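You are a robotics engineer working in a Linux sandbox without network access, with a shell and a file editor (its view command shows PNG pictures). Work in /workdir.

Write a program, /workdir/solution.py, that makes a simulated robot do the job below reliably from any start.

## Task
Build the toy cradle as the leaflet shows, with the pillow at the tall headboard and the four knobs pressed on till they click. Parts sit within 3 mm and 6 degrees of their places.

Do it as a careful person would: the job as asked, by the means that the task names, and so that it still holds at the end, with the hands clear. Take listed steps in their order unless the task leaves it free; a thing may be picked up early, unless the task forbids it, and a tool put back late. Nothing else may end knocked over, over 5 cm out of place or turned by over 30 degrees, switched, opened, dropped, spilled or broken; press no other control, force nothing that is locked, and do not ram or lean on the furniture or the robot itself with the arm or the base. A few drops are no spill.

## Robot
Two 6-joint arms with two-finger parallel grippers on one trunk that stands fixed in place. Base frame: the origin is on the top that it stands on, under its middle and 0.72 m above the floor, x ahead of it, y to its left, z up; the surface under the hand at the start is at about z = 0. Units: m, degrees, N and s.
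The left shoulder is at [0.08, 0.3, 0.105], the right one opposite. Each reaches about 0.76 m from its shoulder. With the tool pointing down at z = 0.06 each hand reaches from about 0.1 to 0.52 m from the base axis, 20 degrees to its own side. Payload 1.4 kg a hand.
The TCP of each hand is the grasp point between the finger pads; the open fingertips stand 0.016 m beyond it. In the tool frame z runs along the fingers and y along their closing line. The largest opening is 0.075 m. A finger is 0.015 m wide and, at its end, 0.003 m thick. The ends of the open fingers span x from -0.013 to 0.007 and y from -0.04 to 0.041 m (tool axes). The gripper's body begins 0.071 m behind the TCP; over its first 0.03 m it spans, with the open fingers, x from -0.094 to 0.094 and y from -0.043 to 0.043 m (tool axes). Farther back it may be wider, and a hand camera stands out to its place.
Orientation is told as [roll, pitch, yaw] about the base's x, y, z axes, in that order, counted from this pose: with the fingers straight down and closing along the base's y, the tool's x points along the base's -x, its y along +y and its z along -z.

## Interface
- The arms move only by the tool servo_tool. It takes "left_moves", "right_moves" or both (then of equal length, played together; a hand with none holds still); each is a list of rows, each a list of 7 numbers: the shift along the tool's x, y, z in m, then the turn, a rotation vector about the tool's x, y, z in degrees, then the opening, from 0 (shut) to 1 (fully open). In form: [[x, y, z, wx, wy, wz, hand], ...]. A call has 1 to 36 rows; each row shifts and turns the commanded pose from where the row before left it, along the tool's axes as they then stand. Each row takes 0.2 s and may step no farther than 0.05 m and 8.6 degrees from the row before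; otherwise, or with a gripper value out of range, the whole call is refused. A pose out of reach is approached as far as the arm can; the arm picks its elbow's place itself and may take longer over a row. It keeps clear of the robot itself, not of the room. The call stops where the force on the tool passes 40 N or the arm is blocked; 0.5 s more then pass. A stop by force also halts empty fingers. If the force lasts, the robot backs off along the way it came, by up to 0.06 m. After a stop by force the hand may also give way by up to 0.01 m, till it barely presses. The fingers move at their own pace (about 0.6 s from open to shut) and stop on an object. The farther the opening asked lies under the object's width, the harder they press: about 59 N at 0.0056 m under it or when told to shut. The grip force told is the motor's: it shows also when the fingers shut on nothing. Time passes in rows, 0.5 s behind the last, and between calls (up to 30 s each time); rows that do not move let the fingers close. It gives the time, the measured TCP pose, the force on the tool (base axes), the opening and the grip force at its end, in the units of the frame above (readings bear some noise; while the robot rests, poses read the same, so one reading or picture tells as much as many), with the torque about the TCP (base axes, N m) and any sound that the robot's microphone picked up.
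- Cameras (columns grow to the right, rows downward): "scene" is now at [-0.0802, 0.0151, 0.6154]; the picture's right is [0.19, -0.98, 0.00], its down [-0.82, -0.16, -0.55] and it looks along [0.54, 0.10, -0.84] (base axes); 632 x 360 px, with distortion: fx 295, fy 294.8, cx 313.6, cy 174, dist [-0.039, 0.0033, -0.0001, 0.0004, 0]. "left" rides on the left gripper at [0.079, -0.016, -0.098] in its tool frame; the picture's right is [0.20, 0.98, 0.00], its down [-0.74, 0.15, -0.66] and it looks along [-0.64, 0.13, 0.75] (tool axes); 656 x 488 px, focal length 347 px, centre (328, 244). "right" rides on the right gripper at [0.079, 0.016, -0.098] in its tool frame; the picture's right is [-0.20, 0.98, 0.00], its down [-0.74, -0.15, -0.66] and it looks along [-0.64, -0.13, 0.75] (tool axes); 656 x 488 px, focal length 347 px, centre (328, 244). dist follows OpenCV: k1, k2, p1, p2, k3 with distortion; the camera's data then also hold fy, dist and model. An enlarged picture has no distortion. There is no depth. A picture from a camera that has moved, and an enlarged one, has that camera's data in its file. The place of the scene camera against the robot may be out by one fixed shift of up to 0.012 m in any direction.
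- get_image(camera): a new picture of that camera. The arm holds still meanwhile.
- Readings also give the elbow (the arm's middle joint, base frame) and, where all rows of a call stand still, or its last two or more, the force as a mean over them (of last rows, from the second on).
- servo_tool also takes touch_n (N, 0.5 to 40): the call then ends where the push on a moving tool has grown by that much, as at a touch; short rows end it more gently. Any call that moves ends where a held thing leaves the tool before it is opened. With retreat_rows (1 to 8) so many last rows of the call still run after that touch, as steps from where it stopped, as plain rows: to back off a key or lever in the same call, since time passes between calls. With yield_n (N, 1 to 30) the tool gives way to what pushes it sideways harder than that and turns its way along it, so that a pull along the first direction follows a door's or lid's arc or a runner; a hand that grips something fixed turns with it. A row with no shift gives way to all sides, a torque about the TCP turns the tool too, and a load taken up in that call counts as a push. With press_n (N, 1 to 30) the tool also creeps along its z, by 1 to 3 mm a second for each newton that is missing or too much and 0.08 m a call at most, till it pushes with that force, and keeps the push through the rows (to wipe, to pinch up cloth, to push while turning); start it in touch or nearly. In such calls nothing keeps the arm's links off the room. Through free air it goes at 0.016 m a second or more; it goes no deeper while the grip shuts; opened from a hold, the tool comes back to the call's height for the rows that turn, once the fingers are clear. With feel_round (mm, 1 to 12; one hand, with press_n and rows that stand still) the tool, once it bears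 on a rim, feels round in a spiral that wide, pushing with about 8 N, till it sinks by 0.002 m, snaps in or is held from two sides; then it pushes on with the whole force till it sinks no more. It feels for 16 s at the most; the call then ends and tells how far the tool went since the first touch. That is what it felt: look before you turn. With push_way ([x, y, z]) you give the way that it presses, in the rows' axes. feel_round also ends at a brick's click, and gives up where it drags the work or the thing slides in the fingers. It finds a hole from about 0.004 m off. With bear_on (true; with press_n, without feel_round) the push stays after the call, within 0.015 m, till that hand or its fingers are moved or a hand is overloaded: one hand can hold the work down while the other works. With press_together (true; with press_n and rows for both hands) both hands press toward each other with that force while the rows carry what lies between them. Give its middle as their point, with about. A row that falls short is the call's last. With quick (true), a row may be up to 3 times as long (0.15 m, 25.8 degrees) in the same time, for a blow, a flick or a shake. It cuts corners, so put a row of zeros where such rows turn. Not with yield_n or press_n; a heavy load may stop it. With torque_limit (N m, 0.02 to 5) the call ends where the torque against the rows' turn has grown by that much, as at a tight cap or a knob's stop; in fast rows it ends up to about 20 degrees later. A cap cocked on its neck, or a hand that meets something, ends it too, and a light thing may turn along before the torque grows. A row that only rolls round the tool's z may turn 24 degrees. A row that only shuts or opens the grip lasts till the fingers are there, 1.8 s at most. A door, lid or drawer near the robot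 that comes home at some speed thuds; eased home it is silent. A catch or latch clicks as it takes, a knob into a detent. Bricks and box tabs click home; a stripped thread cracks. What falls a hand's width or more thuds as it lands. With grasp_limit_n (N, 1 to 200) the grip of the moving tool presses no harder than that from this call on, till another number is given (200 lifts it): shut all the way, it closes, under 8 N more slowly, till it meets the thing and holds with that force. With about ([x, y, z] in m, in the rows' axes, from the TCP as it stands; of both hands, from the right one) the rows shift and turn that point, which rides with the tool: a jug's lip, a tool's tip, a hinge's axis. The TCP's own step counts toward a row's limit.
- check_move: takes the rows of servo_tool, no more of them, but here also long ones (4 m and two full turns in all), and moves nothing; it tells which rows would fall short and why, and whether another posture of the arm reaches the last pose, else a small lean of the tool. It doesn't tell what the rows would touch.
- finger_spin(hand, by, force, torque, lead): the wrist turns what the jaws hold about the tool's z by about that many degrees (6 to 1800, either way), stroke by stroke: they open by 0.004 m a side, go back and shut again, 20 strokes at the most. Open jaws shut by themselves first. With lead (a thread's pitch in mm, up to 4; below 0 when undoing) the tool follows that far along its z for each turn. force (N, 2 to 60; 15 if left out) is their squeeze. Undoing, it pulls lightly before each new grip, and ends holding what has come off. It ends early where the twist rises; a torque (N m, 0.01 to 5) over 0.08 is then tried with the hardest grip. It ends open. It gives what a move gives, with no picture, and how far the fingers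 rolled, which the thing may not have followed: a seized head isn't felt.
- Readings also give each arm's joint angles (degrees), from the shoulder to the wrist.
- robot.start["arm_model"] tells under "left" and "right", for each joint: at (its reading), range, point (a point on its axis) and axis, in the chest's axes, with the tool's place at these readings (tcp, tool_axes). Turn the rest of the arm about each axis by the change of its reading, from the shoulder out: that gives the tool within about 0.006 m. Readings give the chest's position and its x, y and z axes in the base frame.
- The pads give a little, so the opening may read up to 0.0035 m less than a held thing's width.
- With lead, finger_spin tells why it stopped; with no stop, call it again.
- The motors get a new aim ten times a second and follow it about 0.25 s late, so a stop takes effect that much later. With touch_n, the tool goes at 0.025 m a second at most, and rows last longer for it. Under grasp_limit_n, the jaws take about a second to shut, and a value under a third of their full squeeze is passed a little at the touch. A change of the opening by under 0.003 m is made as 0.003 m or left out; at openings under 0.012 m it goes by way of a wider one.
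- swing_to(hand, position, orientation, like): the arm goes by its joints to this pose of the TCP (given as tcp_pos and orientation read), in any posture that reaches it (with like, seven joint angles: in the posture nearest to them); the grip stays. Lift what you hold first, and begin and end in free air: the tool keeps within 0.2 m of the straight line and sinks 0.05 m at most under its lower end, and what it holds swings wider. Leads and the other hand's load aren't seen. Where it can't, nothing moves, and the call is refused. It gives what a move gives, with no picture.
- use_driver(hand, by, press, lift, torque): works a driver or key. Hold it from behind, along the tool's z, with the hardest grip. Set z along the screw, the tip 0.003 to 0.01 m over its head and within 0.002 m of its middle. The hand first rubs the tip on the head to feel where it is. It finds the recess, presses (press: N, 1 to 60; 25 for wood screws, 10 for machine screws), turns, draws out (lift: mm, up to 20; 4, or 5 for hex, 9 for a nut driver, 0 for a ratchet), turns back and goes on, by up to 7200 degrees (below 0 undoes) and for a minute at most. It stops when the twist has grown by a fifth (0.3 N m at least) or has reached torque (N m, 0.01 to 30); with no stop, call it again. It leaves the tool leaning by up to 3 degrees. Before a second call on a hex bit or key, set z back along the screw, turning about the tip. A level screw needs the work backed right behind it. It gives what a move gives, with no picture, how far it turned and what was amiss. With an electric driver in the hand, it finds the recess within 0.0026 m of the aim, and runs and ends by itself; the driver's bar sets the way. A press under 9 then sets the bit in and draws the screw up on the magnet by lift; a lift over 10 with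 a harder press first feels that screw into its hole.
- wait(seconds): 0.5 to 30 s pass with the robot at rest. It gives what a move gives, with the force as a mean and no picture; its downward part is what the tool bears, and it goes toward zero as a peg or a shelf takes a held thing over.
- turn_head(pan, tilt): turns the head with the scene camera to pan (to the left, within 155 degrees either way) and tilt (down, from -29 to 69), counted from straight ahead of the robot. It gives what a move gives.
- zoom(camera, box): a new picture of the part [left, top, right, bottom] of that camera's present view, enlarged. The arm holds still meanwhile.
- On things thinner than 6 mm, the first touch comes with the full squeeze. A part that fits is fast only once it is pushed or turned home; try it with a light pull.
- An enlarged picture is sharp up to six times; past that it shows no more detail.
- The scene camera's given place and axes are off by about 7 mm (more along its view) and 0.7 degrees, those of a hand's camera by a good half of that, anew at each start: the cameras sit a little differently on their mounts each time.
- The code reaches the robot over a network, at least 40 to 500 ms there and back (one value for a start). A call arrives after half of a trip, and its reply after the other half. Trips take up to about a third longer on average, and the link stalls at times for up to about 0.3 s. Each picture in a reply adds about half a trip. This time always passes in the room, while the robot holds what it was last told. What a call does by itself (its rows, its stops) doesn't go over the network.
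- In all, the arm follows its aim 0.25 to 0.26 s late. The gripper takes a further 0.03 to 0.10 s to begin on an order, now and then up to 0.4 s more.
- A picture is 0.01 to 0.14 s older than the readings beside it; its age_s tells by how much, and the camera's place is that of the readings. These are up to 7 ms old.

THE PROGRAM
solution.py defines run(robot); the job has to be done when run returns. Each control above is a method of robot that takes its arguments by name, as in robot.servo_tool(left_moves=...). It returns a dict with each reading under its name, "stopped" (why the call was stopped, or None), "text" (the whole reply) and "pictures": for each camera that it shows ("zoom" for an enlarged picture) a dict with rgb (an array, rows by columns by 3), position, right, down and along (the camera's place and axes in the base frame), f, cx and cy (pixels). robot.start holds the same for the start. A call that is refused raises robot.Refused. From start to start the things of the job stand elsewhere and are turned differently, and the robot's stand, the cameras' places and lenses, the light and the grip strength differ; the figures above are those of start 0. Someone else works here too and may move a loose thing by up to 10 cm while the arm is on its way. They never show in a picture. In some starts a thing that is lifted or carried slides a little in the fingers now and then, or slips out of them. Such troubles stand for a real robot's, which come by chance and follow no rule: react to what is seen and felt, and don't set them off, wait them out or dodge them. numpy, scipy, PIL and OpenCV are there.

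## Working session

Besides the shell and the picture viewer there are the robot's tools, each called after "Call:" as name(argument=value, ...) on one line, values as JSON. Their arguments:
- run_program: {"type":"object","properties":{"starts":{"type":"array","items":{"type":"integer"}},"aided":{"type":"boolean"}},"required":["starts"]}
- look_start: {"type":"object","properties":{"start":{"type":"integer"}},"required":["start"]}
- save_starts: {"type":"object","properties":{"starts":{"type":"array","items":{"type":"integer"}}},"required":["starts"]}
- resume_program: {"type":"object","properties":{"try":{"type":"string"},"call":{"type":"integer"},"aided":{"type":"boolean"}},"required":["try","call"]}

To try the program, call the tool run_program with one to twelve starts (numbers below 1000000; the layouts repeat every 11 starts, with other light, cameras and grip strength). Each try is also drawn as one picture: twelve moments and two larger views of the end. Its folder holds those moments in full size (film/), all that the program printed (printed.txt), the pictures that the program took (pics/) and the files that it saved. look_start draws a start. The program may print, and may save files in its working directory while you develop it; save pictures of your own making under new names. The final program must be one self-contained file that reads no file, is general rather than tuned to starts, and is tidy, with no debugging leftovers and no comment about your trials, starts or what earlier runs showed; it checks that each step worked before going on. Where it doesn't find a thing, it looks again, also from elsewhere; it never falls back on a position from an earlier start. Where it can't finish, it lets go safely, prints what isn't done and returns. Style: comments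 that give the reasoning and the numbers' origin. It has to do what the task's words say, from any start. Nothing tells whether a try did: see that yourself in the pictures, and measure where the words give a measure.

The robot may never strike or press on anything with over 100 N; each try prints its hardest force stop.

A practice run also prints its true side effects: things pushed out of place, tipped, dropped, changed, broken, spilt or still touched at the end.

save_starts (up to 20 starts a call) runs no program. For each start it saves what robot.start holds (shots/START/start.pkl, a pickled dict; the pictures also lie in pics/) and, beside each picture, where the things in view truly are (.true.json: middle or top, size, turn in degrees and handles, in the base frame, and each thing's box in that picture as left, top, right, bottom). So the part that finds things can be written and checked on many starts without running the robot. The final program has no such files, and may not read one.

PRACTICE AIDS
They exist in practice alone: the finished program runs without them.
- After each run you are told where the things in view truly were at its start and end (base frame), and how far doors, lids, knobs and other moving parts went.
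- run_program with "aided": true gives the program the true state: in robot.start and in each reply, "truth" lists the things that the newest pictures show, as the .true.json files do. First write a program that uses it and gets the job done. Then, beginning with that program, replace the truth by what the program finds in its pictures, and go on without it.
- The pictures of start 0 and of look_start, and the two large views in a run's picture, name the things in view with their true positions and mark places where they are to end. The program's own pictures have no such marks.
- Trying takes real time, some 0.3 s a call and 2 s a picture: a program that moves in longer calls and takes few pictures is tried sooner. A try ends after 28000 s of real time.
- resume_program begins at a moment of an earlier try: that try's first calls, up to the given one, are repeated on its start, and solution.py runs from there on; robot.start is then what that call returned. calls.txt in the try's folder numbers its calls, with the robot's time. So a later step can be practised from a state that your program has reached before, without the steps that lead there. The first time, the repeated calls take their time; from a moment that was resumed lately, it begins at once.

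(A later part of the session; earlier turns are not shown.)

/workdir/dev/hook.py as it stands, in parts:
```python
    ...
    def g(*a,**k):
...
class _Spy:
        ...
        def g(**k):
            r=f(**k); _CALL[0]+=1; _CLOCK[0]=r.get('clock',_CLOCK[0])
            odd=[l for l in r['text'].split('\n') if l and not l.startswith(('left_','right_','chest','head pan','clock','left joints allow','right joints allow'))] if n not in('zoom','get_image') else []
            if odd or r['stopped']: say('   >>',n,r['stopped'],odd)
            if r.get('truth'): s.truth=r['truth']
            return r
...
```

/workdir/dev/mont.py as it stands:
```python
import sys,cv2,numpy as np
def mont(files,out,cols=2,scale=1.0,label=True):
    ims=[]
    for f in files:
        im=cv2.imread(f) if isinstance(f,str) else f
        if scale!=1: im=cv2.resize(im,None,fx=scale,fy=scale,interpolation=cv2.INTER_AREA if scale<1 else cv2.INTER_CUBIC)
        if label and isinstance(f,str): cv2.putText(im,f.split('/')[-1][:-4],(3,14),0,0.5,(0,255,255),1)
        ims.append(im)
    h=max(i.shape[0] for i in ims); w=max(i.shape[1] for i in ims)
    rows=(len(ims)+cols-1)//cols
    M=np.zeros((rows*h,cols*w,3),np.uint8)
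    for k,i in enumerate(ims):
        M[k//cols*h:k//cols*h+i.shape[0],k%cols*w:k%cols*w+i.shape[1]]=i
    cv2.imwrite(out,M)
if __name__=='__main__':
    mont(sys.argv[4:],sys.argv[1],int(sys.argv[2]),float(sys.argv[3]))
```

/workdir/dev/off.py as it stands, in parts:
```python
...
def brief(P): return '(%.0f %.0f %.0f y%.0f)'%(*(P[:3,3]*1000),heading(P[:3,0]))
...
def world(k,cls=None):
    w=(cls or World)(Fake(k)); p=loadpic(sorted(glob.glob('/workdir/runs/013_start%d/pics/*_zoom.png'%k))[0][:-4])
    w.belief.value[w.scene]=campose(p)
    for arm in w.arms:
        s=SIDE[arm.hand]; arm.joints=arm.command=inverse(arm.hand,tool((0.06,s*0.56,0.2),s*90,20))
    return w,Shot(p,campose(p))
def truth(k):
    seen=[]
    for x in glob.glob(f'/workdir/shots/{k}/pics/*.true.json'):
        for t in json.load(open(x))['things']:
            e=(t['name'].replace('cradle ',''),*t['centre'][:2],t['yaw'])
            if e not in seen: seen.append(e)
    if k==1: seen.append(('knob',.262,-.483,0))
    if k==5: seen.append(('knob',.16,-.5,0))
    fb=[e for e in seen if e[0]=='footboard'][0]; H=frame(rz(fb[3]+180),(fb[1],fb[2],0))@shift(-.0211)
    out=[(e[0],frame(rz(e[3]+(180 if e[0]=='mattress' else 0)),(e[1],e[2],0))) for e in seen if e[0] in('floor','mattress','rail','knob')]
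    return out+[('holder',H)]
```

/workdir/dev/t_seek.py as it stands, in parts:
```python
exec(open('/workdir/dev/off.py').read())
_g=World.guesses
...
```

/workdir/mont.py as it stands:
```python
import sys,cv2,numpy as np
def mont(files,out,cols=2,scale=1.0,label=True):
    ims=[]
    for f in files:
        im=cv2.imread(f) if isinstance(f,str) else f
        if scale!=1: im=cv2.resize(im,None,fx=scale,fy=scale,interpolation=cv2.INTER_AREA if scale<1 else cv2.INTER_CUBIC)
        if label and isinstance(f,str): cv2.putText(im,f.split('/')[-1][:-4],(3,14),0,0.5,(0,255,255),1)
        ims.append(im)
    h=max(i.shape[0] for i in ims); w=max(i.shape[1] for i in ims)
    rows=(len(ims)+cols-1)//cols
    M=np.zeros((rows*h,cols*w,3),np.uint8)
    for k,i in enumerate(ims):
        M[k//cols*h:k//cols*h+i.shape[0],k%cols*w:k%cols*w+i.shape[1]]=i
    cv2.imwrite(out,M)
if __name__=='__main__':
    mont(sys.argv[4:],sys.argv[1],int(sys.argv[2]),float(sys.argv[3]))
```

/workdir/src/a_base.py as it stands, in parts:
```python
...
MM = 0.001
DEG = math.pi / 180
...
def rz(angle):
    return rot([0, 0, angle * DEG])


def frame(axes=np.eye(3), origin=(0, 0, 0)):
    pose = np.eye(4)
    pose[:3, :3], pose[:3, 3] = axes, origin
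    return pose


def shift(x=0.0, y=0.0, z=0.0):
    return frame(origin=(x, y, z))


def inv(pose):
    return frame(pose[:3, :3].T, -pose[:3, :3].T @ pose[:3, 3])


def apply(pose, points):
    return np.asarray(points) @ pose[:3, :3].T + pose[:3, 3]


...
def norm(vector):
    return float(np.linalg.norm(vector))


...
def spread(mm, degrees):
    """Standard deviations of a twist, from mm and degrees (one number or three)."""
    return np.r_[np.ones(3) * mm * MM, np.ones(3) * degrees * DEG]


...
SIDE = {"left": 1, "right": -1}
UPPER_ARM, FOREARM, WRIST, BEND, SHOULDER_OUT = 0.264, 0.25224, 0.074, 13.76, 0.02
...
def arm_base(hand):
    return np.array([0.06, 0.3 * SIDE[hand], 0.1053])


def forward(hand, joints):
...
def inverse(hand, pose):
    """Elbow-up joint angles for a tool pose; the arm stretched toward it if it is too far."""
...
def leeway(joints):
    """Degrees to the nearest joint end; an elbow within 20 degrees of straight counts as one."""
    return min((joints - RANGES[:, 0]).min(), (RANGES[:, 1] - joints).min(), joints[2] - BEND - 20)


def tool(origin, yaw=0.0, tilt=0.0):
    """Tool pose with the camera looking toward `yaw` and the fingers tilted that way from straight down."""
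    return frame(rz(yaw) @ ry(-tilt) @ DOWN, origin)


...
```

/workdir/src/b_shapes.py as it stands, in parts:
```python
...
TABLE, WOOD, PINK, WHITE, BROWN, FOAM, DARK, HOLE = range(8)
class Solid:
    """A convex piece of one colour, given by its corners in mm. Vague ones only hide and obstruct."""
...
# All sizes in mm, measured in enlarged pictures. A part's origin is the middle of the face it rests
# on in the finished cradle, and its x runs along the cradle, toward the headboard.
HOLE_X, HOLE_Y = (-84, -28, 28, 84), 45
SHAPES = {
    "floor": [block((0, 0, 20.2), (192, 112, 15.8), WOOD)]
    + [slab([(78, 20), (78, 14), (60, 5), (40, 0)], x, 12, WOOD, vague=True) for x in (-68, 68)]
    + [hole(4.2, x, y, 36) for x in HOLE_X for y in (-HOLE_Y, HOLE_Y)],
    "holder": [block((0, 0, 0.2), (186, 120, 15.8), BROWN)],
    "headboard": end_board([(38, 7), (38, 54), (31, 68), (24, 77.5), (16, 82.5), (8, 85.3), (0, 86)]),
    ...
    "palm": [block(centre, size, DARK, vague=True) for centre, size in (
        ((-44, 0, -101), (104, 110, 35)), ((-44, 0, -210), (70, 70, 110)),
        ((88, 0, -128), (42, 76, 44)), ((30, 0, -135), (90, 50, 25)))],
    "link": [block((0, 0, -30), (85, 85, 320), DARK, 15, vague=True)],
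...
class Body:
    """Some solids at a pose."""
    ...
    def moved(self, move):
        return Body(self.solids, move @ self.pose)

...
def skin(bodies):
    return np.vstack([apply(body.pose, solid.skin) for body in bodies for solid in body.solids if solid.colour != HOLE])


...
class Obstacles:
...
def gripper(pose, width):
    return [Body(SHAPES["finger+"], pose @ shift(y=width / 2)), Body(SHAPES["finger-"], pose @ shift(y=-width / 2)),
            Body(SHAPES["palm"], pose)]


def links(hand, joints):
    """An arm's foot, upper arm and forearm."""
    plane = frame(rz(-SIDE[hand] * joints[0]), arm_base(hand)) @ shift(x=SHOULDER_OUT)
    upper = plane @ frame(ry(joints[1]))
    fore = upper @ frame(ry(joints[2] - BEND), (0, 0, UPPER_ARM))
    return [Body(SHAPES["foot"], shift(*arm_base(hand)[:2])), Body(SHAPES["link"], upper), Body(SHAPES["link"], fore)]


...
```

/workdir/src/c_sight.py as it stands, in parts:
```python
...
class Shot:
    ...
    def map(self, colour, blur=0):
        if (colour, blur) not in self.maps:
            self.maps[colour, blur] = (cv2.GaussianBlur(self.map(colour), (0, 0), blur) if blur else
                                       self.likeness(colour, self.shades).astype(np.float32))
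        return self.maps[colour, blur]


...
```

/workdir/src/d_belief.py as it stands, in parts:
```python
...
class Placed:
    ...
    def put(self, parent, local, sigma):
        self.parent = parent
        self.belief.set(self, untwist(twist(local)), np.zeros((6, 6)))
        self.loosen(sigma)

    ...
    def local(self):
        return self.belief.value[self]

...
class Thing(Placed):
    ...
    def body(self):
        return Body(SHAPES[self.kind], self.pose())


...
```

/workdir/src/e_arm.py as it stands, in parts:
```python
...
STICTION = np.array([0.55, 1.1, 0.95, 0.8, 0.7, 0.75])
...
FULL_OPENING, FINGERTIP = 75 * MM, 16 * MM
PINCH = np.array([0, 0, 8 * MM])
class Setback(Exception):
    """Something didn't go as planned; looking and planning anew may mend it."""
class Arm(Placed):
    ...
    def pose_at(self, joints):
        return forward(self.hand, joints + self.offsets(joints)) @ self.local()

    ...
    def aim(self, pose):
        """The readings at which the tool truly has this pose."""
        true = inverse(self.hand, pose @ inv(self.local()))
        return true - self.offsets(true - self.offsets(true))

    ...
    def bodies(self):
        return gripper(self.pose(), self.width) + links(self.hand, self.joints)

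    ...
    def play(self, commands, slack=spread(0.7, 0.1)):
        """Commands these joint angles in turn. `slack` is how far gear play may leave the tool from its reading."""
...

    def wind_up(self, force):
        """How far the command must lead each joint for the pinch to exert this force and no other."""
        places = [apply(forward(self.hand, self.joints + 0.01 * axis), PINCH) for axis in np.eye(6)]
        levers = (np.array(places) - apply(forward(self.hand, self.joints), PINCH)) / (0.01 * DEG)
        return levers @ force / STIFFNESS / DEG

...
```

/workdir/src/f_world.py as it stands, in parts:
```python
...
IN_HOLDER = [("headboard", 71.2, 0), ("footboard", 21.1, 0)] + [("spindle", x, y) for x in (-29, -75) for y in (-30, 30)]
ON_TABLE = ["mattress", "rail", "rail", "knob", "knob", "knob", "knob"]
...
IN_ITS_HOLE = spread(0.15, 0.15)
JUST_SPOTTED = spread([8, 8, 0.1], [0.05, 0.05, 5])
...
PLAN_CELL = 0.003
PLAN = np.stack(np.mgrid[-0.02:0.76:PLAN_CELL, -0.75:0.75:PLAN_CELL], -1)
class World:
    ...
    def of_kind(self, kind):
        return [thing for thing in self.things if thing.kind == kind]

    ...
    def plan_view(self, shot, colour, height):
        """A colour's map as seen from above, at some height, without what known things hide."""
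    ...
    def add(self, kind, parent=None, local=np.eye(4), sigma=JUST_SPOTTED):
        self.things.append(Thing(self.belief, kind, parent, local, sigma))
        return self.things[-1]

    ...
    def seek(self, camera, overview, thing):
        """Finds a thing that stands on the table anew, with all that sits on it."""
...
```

```bash
cd /workdir; python3 - <<'E'
def sub(f,a,b):
    s=open(f).read(); assert s.count(a)==1,(f,a,s.count(a)); open(f,'w').write(s.replace(a,b))
sub('src/b_shapes.py','''        ((-44, 0, -101), (104, 110, 35)), ((-44, 0, -210), (70, 70, 110)),
        ((88, 0, -128), (42, 76, 44)), ((30, 0, -135), (90, 50, 25)))],''','''        ((-44, 0, -101), (104, 110, 35)), ((-44, 0, -210), (70, 70, 110)), ((30, 0, -135), (90, 50, 25)))]
    + [Solid([[x, y, z] for x, z in ((95, -80), (61, -110), (78, -131), (112, -100)) for y in (-40, 40)], DARK, vague=True)],''')
sub('src/e_arm.py','''    def wind_up(''','''    def raised(self, joints, height):
        """These readings with the shoulder alone turned to lift the pinch by about `height`."""
        lever = norm(apply(forward(self.hand, joints), PINCH)[:2] - arm_base(self.hand)[:2]) - SHOULDER_OUT
        return joints - [0, height / lever / DEG, 0, 0, 0, 0]

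    def lower(self, height):
        """Sinks by the shoulder alone, so friction keeps the other joints just where they have settled.

        If something is in the way, the push ends at about 3 N.
        """
        goal, command = self.raised(self.joints, -height)[1], self.command.copy()
        command[1] = goal + self.sag[1] + 0.5 * STICTION[1]
        for _ in range(4):
            self.play(list(np.linspace(self.command, command, 4)[1:]), spread(0.1, 0.02))
            if goal - self.joints[1] < 0.06:
                break
            command[1] += min(goal - self.joints[1], 0.45)

    def wind_up(''')
E
cat > src/g_plan.py <<'E'
# ---------------------------------------------------------------- planning

class Grip:
    """A way to hold a part: the tool's pose in the part's frame, and the openings before and after closing."""

    def __init__(self, hold, width, cost, opening, shut):
        self.hold, self.width, self.cost, self.opening, self.shut = hold, width, cost, opening, shut


def grips(point, yaws, width, cost=0.0, room=18, squash=None):
    """Grips with the fingertips at `point`. The wedge-shaped fingers stand upright at a tilt of 20 degrees."""
    return [Grip(tool(np.array(point) * MM, yaw, tilt) @ shift(z=-FINGERTIP), width * MM, cost + ((tilt - 18) / 22) ** 2,
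                 (width + room) * MM, (width - squash) * MM if squash else 0.0)
            for yaw in yaws for tilt in range(-20, 41, 10)]


PEG_GRIPS = [grip for y in (-45, 45) for grip in grips((0, y, 70), range(0, 360, 45), 6.6, 4)]
GRIPS = {
    "headboard": grips((0, 0, 63), (90, 270), 7) + PEG_GRIPS,
    "footboard": grips((0, 0, 33), (90, 270), 7) + PEG_GRIPS,
    "spindle": grips((0, 0, 29), (0,), 15),
    "mattress": [grip for x in (-10, -5, 0, 5, 10) for grip in grips((x, 0, 7), (0, 180), 58, abs(x) / 50, 16, 7)]
    + grips((52.8, 0, 18), (90, 270), 33.6, 2, squash=7) + grips((52.8, 0, 18), (0, 180), 46.2, 2, squash=7),
    "rail": [grip for x in (-40, 0, 40) for grip in grips((x, 0, 3.5), (0, 180), 16, abs(x) / 30)],
    "knob": grips((0, 0, 9.5), (0,), 20),
}
# The turns about its z that leave a part as it was, and how far it slides over pegs or into holes.
SPINS = {"headboard": (0,), "footboard": (0,), "spindle": range(0, 360, 15), "mattress": (0,), "rail": (0, 180),
         "knob": range(0, 360, 15)}
ENTRY = {"headboard": 11 * MM, "footboard": 11 * MM, "spindle": 11 * MM, "mattress": 0.0, "rail": 19 * MM, "knob": 9 * MM}
# The other toy's parts are not modelled; they are all lower than this.
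CLUTTER = 0.05


def strain(arm, pose):
    """A cost for joints near their ends or a wrist far from straight; the pose must allow a lift of 15 mm."""
    offsets = arm.belief.value[arm.hand][:6]
    joints = inverse(arm.hand, pose) - offsets
    margin = leeway(joints)
    if margin > 2:
        margin = min(margin, leeway(inverse(arm.hand, shift(z=15 * MM) @ pose) - offsets))
    if margin <= 2:
        return math.inf
    return (max(0, 22 - margin) / 12) ** 2 + ((joints[4] - 90) / 35) ** 2 + (joints[5] / 80) ** 2


def column(arm, pose, rise):
    """Readings from a pose straight up; where the arm can't go straight, the shoulder swings it up."""
    path, height = [arm.aim(pose)], 0.0
    while height < rise - 1e-6:
        stride = min(6 * MM + height / 3, 20 * MM, rise - height)
        joints = arm.aim(shift(z=stride) @ arm.pose_at(path[-1]))
        path.append(joints if leeway(joints) > 1 else arm.raised(path[-1], stride))
        height += stride
    return path


def stance(arm, bearing, radius, height, tilt):
    """Readings with the hand at a bearing from its shoulder, counted outward."""
    yaw = SIDE[arm.hand] * bearing
    return arm.aim(tool(arm_base(arm.hand) * [1, 1, 0] + rz(yaw) @ [radius, 0, height], yaw, tilt))


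class Station:
    """One end of a move: the poses that a part may have there, each with a cost, among the other things."""

    def __init__(self, planner, thing, pose, placing):
        self.planner, self.thing, self.pose, self.placing, self.known = planner, thing, pose, placing, {}
        # The fingers can't follow the mattress all the way down between the spindles.
        drops = range(0, 32, 4) if placing and thing.kind == "mattress" else (0,)
        self.poses = [(drop / 20, shift(z=drop * MM) @ pose @ frame(rz(spin))) for spin in SPINS[thing.kind] for drop in drops]
        near = planner.part_points(but=[thing])
        near = near[np.linalg.norm(near[:, :2] - pose[:2, 3], axis=1) < 0.16]
        own = Body(SHAPES[thing.kind], pose).corners()[:, 2]
        self.rise = max(near[:, 2].max(initial=CLUTTER), own.max()) + 0.025 - own.min()

    def options(self, arm, grip):
        return sorted(((cost + strain(arm, pose @ grip.hold), k) for k, (cost, pose) in enumerate(self.poses)))

    def bound(self, arm, grip):
        return self.options(arm, grip)[0][0]

    def crowding(self, arm, grip, pose):
        """A cost for coming within 6 mm of anything on the way down to a pose, or low over the clutter."""
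        part = Body(SHAPES[self.thing.kind], inv(grip.hold))
        hand = gripper(np.eye(4), grip.width + 4 * MM if self.placing and grip.shut else grip.opening)
        low = [body.moved(pose).corners()[:, 2].min() for body in hand]
        if min(low) < 0.5 * MM or low[2] < 0.012:
            return math.inf
        poses = [arm.pose_at(joints) for joints in column(arm, pose, self.rise)]
        obstacles = self.planner.obstacles(arm, self.thing)
        gap = obstacles.gap(hand, poses, 6 * MM)
        if gap > 0 and not self.placing:
            gap = Obstacles([part.moved(pose)]).gap(hand, poses, gap)
        if gap > 0:
            free = [above for above in poses if above[2, 3] > pose[2, 3] + ENTRY[self.thing.kind] + 6 * MM]
            gap = obstacles.gap([part], free, gap)
        return math.inf if gap < MM else 3 * (1 - gap / (6 * MM)) ** 2 + (max(0, CLUTTER - low[2]) / 0.02) ** 2

    def best(self, arm, grip):
        """The least cost of this arm and grip here, and the part's pose that has it."""
        if (arm, grip) not in self.known:
            best = (math.inf, None)
            for cost, k in self.options(arm, grip):
                if cost < best[0]:
                    cost += self.crowding(arm, grip, self.poses[k][1] @ grip.hold)
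                    best = min(best, (cost, self.poses[k][1]), key=lambda option: option[0])
            self.known[arm, grip] = best
        return self.known[arm, grip]


class Move:
    """A part's way from one station to another in one hand; its cost is infinite if there is none."""

    def __init__(self, source, target):
        self.source, self.target, self.cost = source, target, math.inf
        ways = [(grip.cost + source.bound(arm, grip) + target.bound(arm, grip), arm, grip)
                for arm in source.planner.arms for grip in GRIPS[source.thing.kind]]
        for bound, arm, grip in sorted(ways, key=lambda way: way[0]):
            if bound < self.cost and grip.cost + source.best(arm, grip)[0] < self.cost:
                cost = grip.cost + source.best(arm, grip)[0] + target.best(arm, grip)[0]
                if cost < self.cost:
                    self.cost, self.arm, self.grip = cost, arm, grip


class Planner(World):
    def __init__(self, robot):
        super().__init__(robot)
        self.fixed = {}

    def part_points(self, but):
        return skin([thing.body() for thing in self.things if thing.kind != "leaflet" and thing not in but])

    def obstacles(self, arm, thing):
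        """All but the thing and the arms, of which only the feet count, as the other arm makes way."""
        if self.fixed.get(thing, (None,))[0] is not self.belief.value:
            feet = [links(other.hand, other.joints)[0] for other in self.arms]
            self.fixed[thing] = self.belief.value, Obstacles(self.bodies([thing, *self.arms]) + feet)
        return self.fixed[thing][1]

    def in_hand(self, arm):
        return next((thing for thing in self.things if thing.parent is arm), None)

    def route(self, arm, goal):
        """The shortest of some paths, lifted or drawn in at either end, that keeps 20 mm clear if any does."""
        start, thing = arm.joints, self.in_hand(arm)
        load = gripper(np.eye(4), max(arm.width, arm.opening)) + ([Body(SHAPES[thing.kind], thing.local())] if thing else [])
        obstacles, corners = self.obstacles(arm, thing), np.vstack([body.corners() for body in load])

        def gap(path):
            poses = [arm.pose_at(joints) for a, b in zip(path, path[1:])
                     for joints in np.linspace(a, b, 2 + int(np.abs(b - a).max() / 3))]
            return obstacles.gap(load, poses, min(0.02, min(apply(pose, corners)[:, 2].min() for pose in poses) - CLUTTER))

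        def ways_out(joints):
            lifted = arm.raised(joints, 0.05)
            drawn_in = [stance(arm, -joints[0], radius, 0.24, 25) * [1, 1, 1, 1, 1, 0] + joints * [0, 0, 0, 0, 0, 1]
                        for radius in (0.28, 0.2)]
            return [[], [lifted]] + [[via] for via in drawn_in] + [[lifted, via] for via in drawn_in]

        paths = [[start] + out + into[::-1] + [goal] for out in ways_out(start) for into in ways_out(goal)]
        paths.sort(key=lambda path: np.abs(np.diff(path, axis=0)).max(1).sum())
        wanted, best = min(gap([start, start]), gap([goal, goal])) - MM, (-math.inf, None)
        for path in paths:
            best = max(best, (gap(path), path), key=lambda option: option[0])
            if best[0] >= wanted:
                break
        if best[0] < min(wanted, 5 * MM):
            raise Setback("no clear way for the arm")
        return best[1][1:]

    def stopover(self, source, target, overview):
        """The best first of two moves by way of a free spot on the table, and the cost of both."""
        thing = source.thing
        overview.pose = self.scene.pose()
        blue = (self.plan_view(overview, TABLE, 0) > 0.3).astype(np.uint8)
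        room = cv2.distanceTransform(cv2.morphologyEx(blue, cv2.MORPH_CLOSE, np.ones((3, 3))), cv2.DIST_L2, 3) * PLAN_CELL
        outline = skin([Body(SHAPES[thing.kind], np.eye(4))])[::5]
        ends = []
        for station in (source, target):
            ways = [(grip.cost + station.best(arm, grip)[0], arm, grip) for arm in self.arms for grip in GRIPS[thing.kind]]
            ends.append([way for way in sorted(ways, key=lambda way: way[0])[:8] if way[0] < math.inf])
        spots = []
        for x, y in PLAN[55:170:14, 100:400:14].reshape(-1, 2) if all(ends) else []:
            for yaw in range(0, 360 // len(SPINS[thing.kind]), 30):
                pose = frame(rz(yaw), (x, y, 0))
                cells = ((apply(pose, outline)[:, :2] - PLAN[0, 0]) / PLAN_CELL).astype(int)
                if room[cells[:, 0], cells[:, 1]].min() > 0.025:
                    turns = [pose @ frame(rz(spin)) for spin in SPINS[thing.kind][::1 + len(SPINS[thing.kind]) // 8]]
                    spots.append((sum(min(cost + strain(arm, turn @ grip.hold) for cost, arm, grip in ways for turn in turns)
                                      for ways in ends), pose))
        best = (math.inf, None)
        for bound, pose in sorted(spots, key=lambda spot: spot[0])[:10]:
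            if bound < best[0] - 0.5:
                first = Move(source, Station(self, thing, pose, True))
                best = min(best, (first.cost + Move(Station(self, thing, pose, False), target).cost, first),
                           key=lambda option: option[0])
        return best


E
cat > dev/t_plan.py <<'E'
exec(open('/workdir/dev/off.py').read())
def setup(k):
    w,o=world(k,Planner); w.close_up=lambda *a:o
    for _ in range(2): w.seek(w.scene,o,w.add('leaflet'))
    for n,p in truth(k):
        t=w.add(n,None,p)
        if n=='holder':
            for m,x,y in IN_HOLDER: w.add(m,t,shift(x*MM,y*MM,0.016),IN_ITS_HOLE)
    return w,o
SE=[('headboard',84,0,36),('footboard',-84,0,36)]+[('spindle',x,y,36) for x in(-28,28) for y in(-45,45)]+[('mattress',0,0,36)]+[('rail',0,y,102) for y in(-45,45)]+[('knob',x,y,112) for x in(-84,84) for y in(-45,45)]
def desc(m):
    if m.cost==math.inf: return 'NONE'
    h=m.grip.hold; return '%s%.1f t%.0f%s'%(m.arm.hand[0],m.cost,math.acos(-h[2,2])/DEG*(1 if h[2,0]<0 else -1),'' if abs(h[0,3])+abs(h[1,3])<.02 else 'P')
for k in map(int,sys.argv[1:]):
  for turn in (0,180):
    w,o=setup(k); floor=w.of_kind('floor')[0]; floor.put(None,floor.pose()@frame(rz(turn)),JUST_SPOTTED); line=[]; t0=time.time()
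    for kind,x,y,z in SE:
        seat=shift(x*MM,y*MM,z*MM); w.fixed={}
        ms=[Move(Station(w,t,t.pose(),False),Station(w,t,floor.pose()@seat,True)) for t in w.of_kind(kind) if not t.done]
        m=min(ms,key=lambda m:m.cost); s=kind[0]+':'+desc(m)
        if kind=='mattress' and m.cost<math.inf: s+=' drop%.0f'%(m.target.best(m.arm,m.grip)[1][2,3]*1000-36)
        if m.cost>5 and kind in ON_TABLE:
            c,f=w.stopover(m.source,m.target,o); s+='[%.1f %s %s]'%(c,desc(f),brief(f.target.pose)) if f else '[none]'
        line.append(s); m.source.thing.put(floor,seat,IN_ITS_HOLE); m.source.thing.done=True
    print(k,turn,'%.0fs'%(time.time()-t0),' | '.join(line),flush=True)
E
time python3 dev/t_plan.py 0
```

```text
0 0 9s h:l1.8 t20 | f:l0.5 t10 | s:l0.0 t20 | s:l0.0 t20 | s:l0.2 t10 | s:l0.2 t10 | m:NONE[4.8 r2.4 t-0 (313 -72 0 y-30)] | r:l1.5 t20 | r:l3.9 t-0P | k:r0.0 t20 | k:r0.4 t30 | k:r0.4 t30 | k:r3.3 t40
0 180 4s h:l8.6 t10P | f:l4.8 t-0 | s:l0.0 t20 | s:l0.1 t20 | s:l0.1 t10 | s:l0.1 t10 | m:r3.6 t20 drop28 | r:l1.3 t20 | r:r1.7 t20 | k:l0.9 t30 | k:r0.4 t30 | k:r0.4 t30 | k:r0.0 t20
real	0m15.552s
user	0m15.487s
sys	0m0.130s
```

```bash
cd /workdir; (python3 dev/t_plan.py 1 2 3 4 5 > tmp/p1.txt 2>&1 &); python3 dev/t_plan.py 6 7 8 9 10 > tmp/p2.txt 2>&1; sleep 5; cat tmp/p1.txt tmp/p2.txt | sed 's/ | /|/g'
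```

```text
1 0 6s h:r3.6 t20|f:l0.9 t30|s:r0.0 t20|s:r0.0 t20|s:r0.0 t20|s:r0.0 t20|m:NONE[none]|r:r0.4 t20|r:r2.5 t10P|k:r0.5 t30|k:r0.0 t20|k:r0.0 t20|k:r0.1 t20
1 180 3s h:r4.7 t-0|f:r2.8 t10|s:r0.2 t10|s:r0.0 t20|s:r0.0 t20|s:r0.0 t20|m:r3.3 t30 drop28|r:r0.7 t20|r:r2.3 t10P|k:r0.0 t20|k:r0.0 t20|k:r0.0 t20|k:r0.5 t30
2 0 11s h:l8.9 t-0P|f:l4.3 t-0|s:l0.0 t20|s:l0.1 t20|s:l0.1 t20|s:l0.1 t10|m:NONE[none]|r:l0.4 t20|r:l1.2 t10|k:l0.2 t20|k:r0.0 t20|k:r0.4 t30|k:r0.0 t20
2 180 4s h:l1.5 t20|f:l0.6 t10|s:l0.0 t20|s:l0.0 t20|s:l0.1 t20|s:l0.1 t10|m:r4.2 t20 drop28|r:l0.6 t20|r:l0.9 t10|k:r0.0 t20|k:l0.2 t20|k:r0.0 t20|k:r0.4 t30
3 0 4s h:l7.9 t10P|f:l7.7 t10P|s:l0.0 t20|s:l0.0 t20|s:l0.1 t10|s:l0.1 t10|m:r3.6 t20 drop28|r:l1.1 t20|r:r1.2 t20|k:l0.0 t20|k:l0.4 t30|k:r0.3 t20|k:r0.0 t20
3 180 10s h:l1.0 t10|f:l0.4 t10|s:l0.0 t20|s:l0.0 t20|s:l0.1 t10|s:l0.2 t10|m:NONE[none]|r:r1.2 t20|r:l1.1 t20|k:l0.0 t20|k:r0.3 t20|k:r0.4 t30|k:r3.3 t40
4 0 8s h:l1.7 t20|f:l0.4 t10|s:l0.0 t20|s:l0.0 t20|s:l0.0 t20|s:l0.0 t20|m:NONE[3.6 r0.8 t10 (229 -30 0 y-60)]|r:r1.0 t20|r:l0.8 t20|k:r0.0 t20|k:l0.0 t20|k:l0.4 t30|k:l3.9 t40
4 180 3s h:l9.4 t10P|f:l8.7 t20P|s:l0.0 t20|s:l0.1 t20|s:l0.0 t20|s:l0.0 t20|m:r2.8 t20 drop28|r:l0.8 t20|r:r1.0 t20|k:l0.0 t20|k:l0.4 t30|k:r0.4 t30|k:r0.4 t20
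5 0 6s h:r6.4 t30P|f:r4.0 t20P|s:r0.0 t20|s:r0.0 t20|s:r0.0 t20|s:r0.0 t20|m:NONE[5.2 r1.7 t10 (187 -114 0 y-30)]|r:r0.7 t20|r:r1.1 t10|k:r0.0 t20|k:r0.0 t20|k:r0.1 t20|k:r0.2 t20
5 180 3s h:NONE|f:r6.4 t10|s:r0.1 t10|s:r0.1 t20|s:r0.0 t20|s:r0.0 t20|m:r1.9 t20 drop28|r:r0.8 t20|r:r1.0 t10|k:r0.0 t20|k:r0.0 t20|k:r0.2 t20|k:r0.1 t20
6 0 12s h:l7.0 t10P|f:l5.8 t10P|s:l0.0 t20|s:l0.0 t20|s:l0.2 t10|s:l0.5 t10|m:NONE[8.7 r2.5 t10 (271 -240 0 y90)]|r:r0.3 t20|r:r1.6 t30|k:l0.0 t20|k:l0.1 t20|k:r0.0 t20|k:l3.4 t40
6 180 6s h:l0.6 t10|f:l0.8 t10|s:l0.0 t20|s:l0.0 t20|s:l0.1 t10|s:l0.5 t10|m:r3.8 t20 drop28|r:r1.2 t30|r:r0.6 t20|k:l0.0 t20|k:r0.0 t20|k:l3.1 t40|k:l3.4 t40
7 0 3s h:r4.1 t40|f:r1.3 t20|s:r0.0 t20|s:r0.1 t20|s:l0.0 t20|s:l0.0 t20|m:r4.8 t10 drop28|r:r2.9 t10|r:r2.8 t10|k:r0.0 t20|k:r0.0 t20|k:r0.0 t20|k:r0.5 t20
7 180 4s h:NONE|f:l1.7 t20|s:l0.0 t20|s:l0.0 t20|s:r0.0 t20|s:r0.0 t20|m:r3.5 t20 drop28|r:r2.6 t10|r:r3.1 t10|k:r0.0 t20|k:r0.0 t20|k:r0.0 t20|k:r0.5 t20
8 0 3s h:l0.2 t20|f:l0.5 t20|s:l0.0 t20|s:l0.0 t20|s:l0.0 t20|s:l0.0 t20|m:r4.6 t20 drop28|r:l1.0 t20|r:r0.9 t20|k:l0.0 t20|k:r0.0 t20|k:l0.1 t20|k:r3.0 t40
8 180 10s h:l8.6 t10P|f:l6.9 t10P|s:l0.0 t20|s:l0.0 t20|s:l0.0 t20|s:l0.0 t20|m:r6.6 t20 drop28[4.6 r1.3 t10 (313 -72 0 y0)]|r:l0.6 t20|r:r3.2 t30P|k:l0.0 t20|k:l0.1 t20|k:r0.0 t20|k:r0.4 t30
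9 0 9s h:l7.8 t10P|f:l3.7 t-0|s:l0.0 t20|s:l0.2 t20|s:l0.0 t20|s:l0.0 t20|m:NONE[none]|r:l1.3 t30|r:l1.6 t30|k:r3.0 t40|k:r0.4 t30|k:r0.4 t30|k:r0.0 t20
9 180 8s h:l2.1 t30|f:l0.6 t10|s:l0.0 t20|s:l0.0 t20|s:l0.0 t20|s:l0.0 t20|m:NONE[none]|r:l1.5 t30|r:l1.3 t30|k:r0.0 t20|k:r0.4 t30|k:r0.4 t30|k:r3.0 t40
10 0 14s h:l0.9 t20|f:l0.3 t10|s:l0.0 t20|s:l0.0 t20|s:l0.2 t10|s:l0.2 t10|m:r6.6 t10 drop28[none]|r:l1.2 t10|r:l1.0 t20|k:r0.0 t20|k:r0.3 t20|k:r0.0 t20|k:l0.4 t30
10 180 14s h:l9.8 t-0P|f:l5.2 t-10|s:l0.0 t20|s:l0.1 t20|s:l0.1 t10|s:l0.1 t10|m:r5.6 t20 drop28[none]|r:l0.9 t10|r:l1.3 t20|k:l0.1 t20|k:r0.0 t20|k:r0.3 t20|k:l0.4 t30
```

```bash
cd /workdir; cat > dev/t_rel.py <<'E'
src=open('/workdir/dev/t_plan.py').read(); exec(src[:src.index('for k in map')])
ims=[]
for k,turn in [(1,0),(2,0),(3,180),(9,0),(10,0)]:
    w,o=setup(k); floor=w.of_kind('floor')[0]; floor.put(None,floor.pose()@frame(rz(turn)),JUST_SPOTTED)
    for kind,x,y,z in SE[:6]:
        t=[t for t in w.of_kind(kind) if not t.done][0]; t.put(floor,shift(x*MM,y*MM,z*MM),IN_ITS_HOLE); t.done=True
    t=w.of_kind('mattress')[0]; a=Station(w,t,t.pose(),False); b=Station(w,t,floor.pose()@shift(z=.036),True)
    for st in (a,b):
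        ways=sorted([(g.cost+st.best(arm,g)[0],arm.hand[0],i) for arm in w.arms for i,g in enumerate(GRIPS['mattress'])])
        print(k,[('%.1f'%c,h,i//7,i%7*10-20) for c,h,i in ways[:6]])
    ims.append((w.plan_view(o,TABLE,0)*255).astype(np.uint8)[::-1,::-1])
cv2.imwrite('tmp/l.png',np.vstack([np.hstack(ims[:3]),np.hstack(ims[3:]+[ims[0]*0])]))
E
python3 dev/t_rel.py
```

```text
1 [('0.5', 'r', 5, 30), ('0.6', 'r', 3, 30), ('0.6', 'r', 7, 30), ('0.7', 'r', 9, 30), ('0.7', 'r', 1, 30), ('2.5', 'r', 13, 20)]
1 [('2.1', 'r', 4, 20), ('2.7', 'r', 6, 20), ('2.7', 'r', 2, 10), ('2.9', 'r', 8, 30), ('3.3', 'r', 0, 10), ('3.3', 'r', 12, 20)]
2 [('0.0', 'r', 4, 20), ('0.1', 'r', 6, 20), ('0.1', 'r', 2, 20), ('0.2', 'r', 8, 20), ('0.2', 'r', 0, 20), ('0.5', 'r', 4, 30)]
2 [('2.2', 'l', 5, 20), ('2.8', 'l', 7, 10), ('3.0', 'l', 3, 20), ('3.3', 'l', 1, 30), ('3.4', 'l', 9, 10), ('3.4', 'l', 13, 10)]
3 [('0.8', 'r', 5, 20), ('0.9', 'r', 5, 10), ('0.9', 'r', 3, 20), ('1.0', 'r', 7, 20), ('1.0', 'r', 7, 10), ('1.0', 'r', 1, 20)]
3 [('2.7', 'l', 4, 20), ('2.8', 'r', 4, 20), ('3.1', 'l', 2, 10), ('3.3', 'l', 6, 20), ('3.4', 'r', 8, 30), ('3.5', 'r', 6, 20)]
9 [('inf', 'l', 0, -20), ('inf', 'l', 0, -10), ('inf', 'l', 0, 0), ('inf', 'l', 0, 10), ('inf', 'l', 0, 20), ('inf', 'l', 0, 30)]
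9 [('2.1', 'l', 5, 20), ('2.8', 'l', 7, 10), ('2.9', 'l', 3, 20), ('3.1', 'l', 1, 30), ('3.3', 'l', 13, 10), ('3.4', 'l', 9, 10)]
10 [('0.9', 'r', 5, 10), ('1.0', 'r', 3, 10), ('1.0', 'r', 7, 10), ('1.1', 'r', 1, 10), ('1.1', 'r', 5, 20), ('1.2', 'r', 9, 10)]
10 [('2.3', 'l', 4, 20), ('2.9', 'l', 2, 10), ('3.0', 'l', 6, 20), ('3.3', 'l', 8, 30), ('3.5', 'l', 0, 10), ('3.5', 'l', 12, 20)]
```

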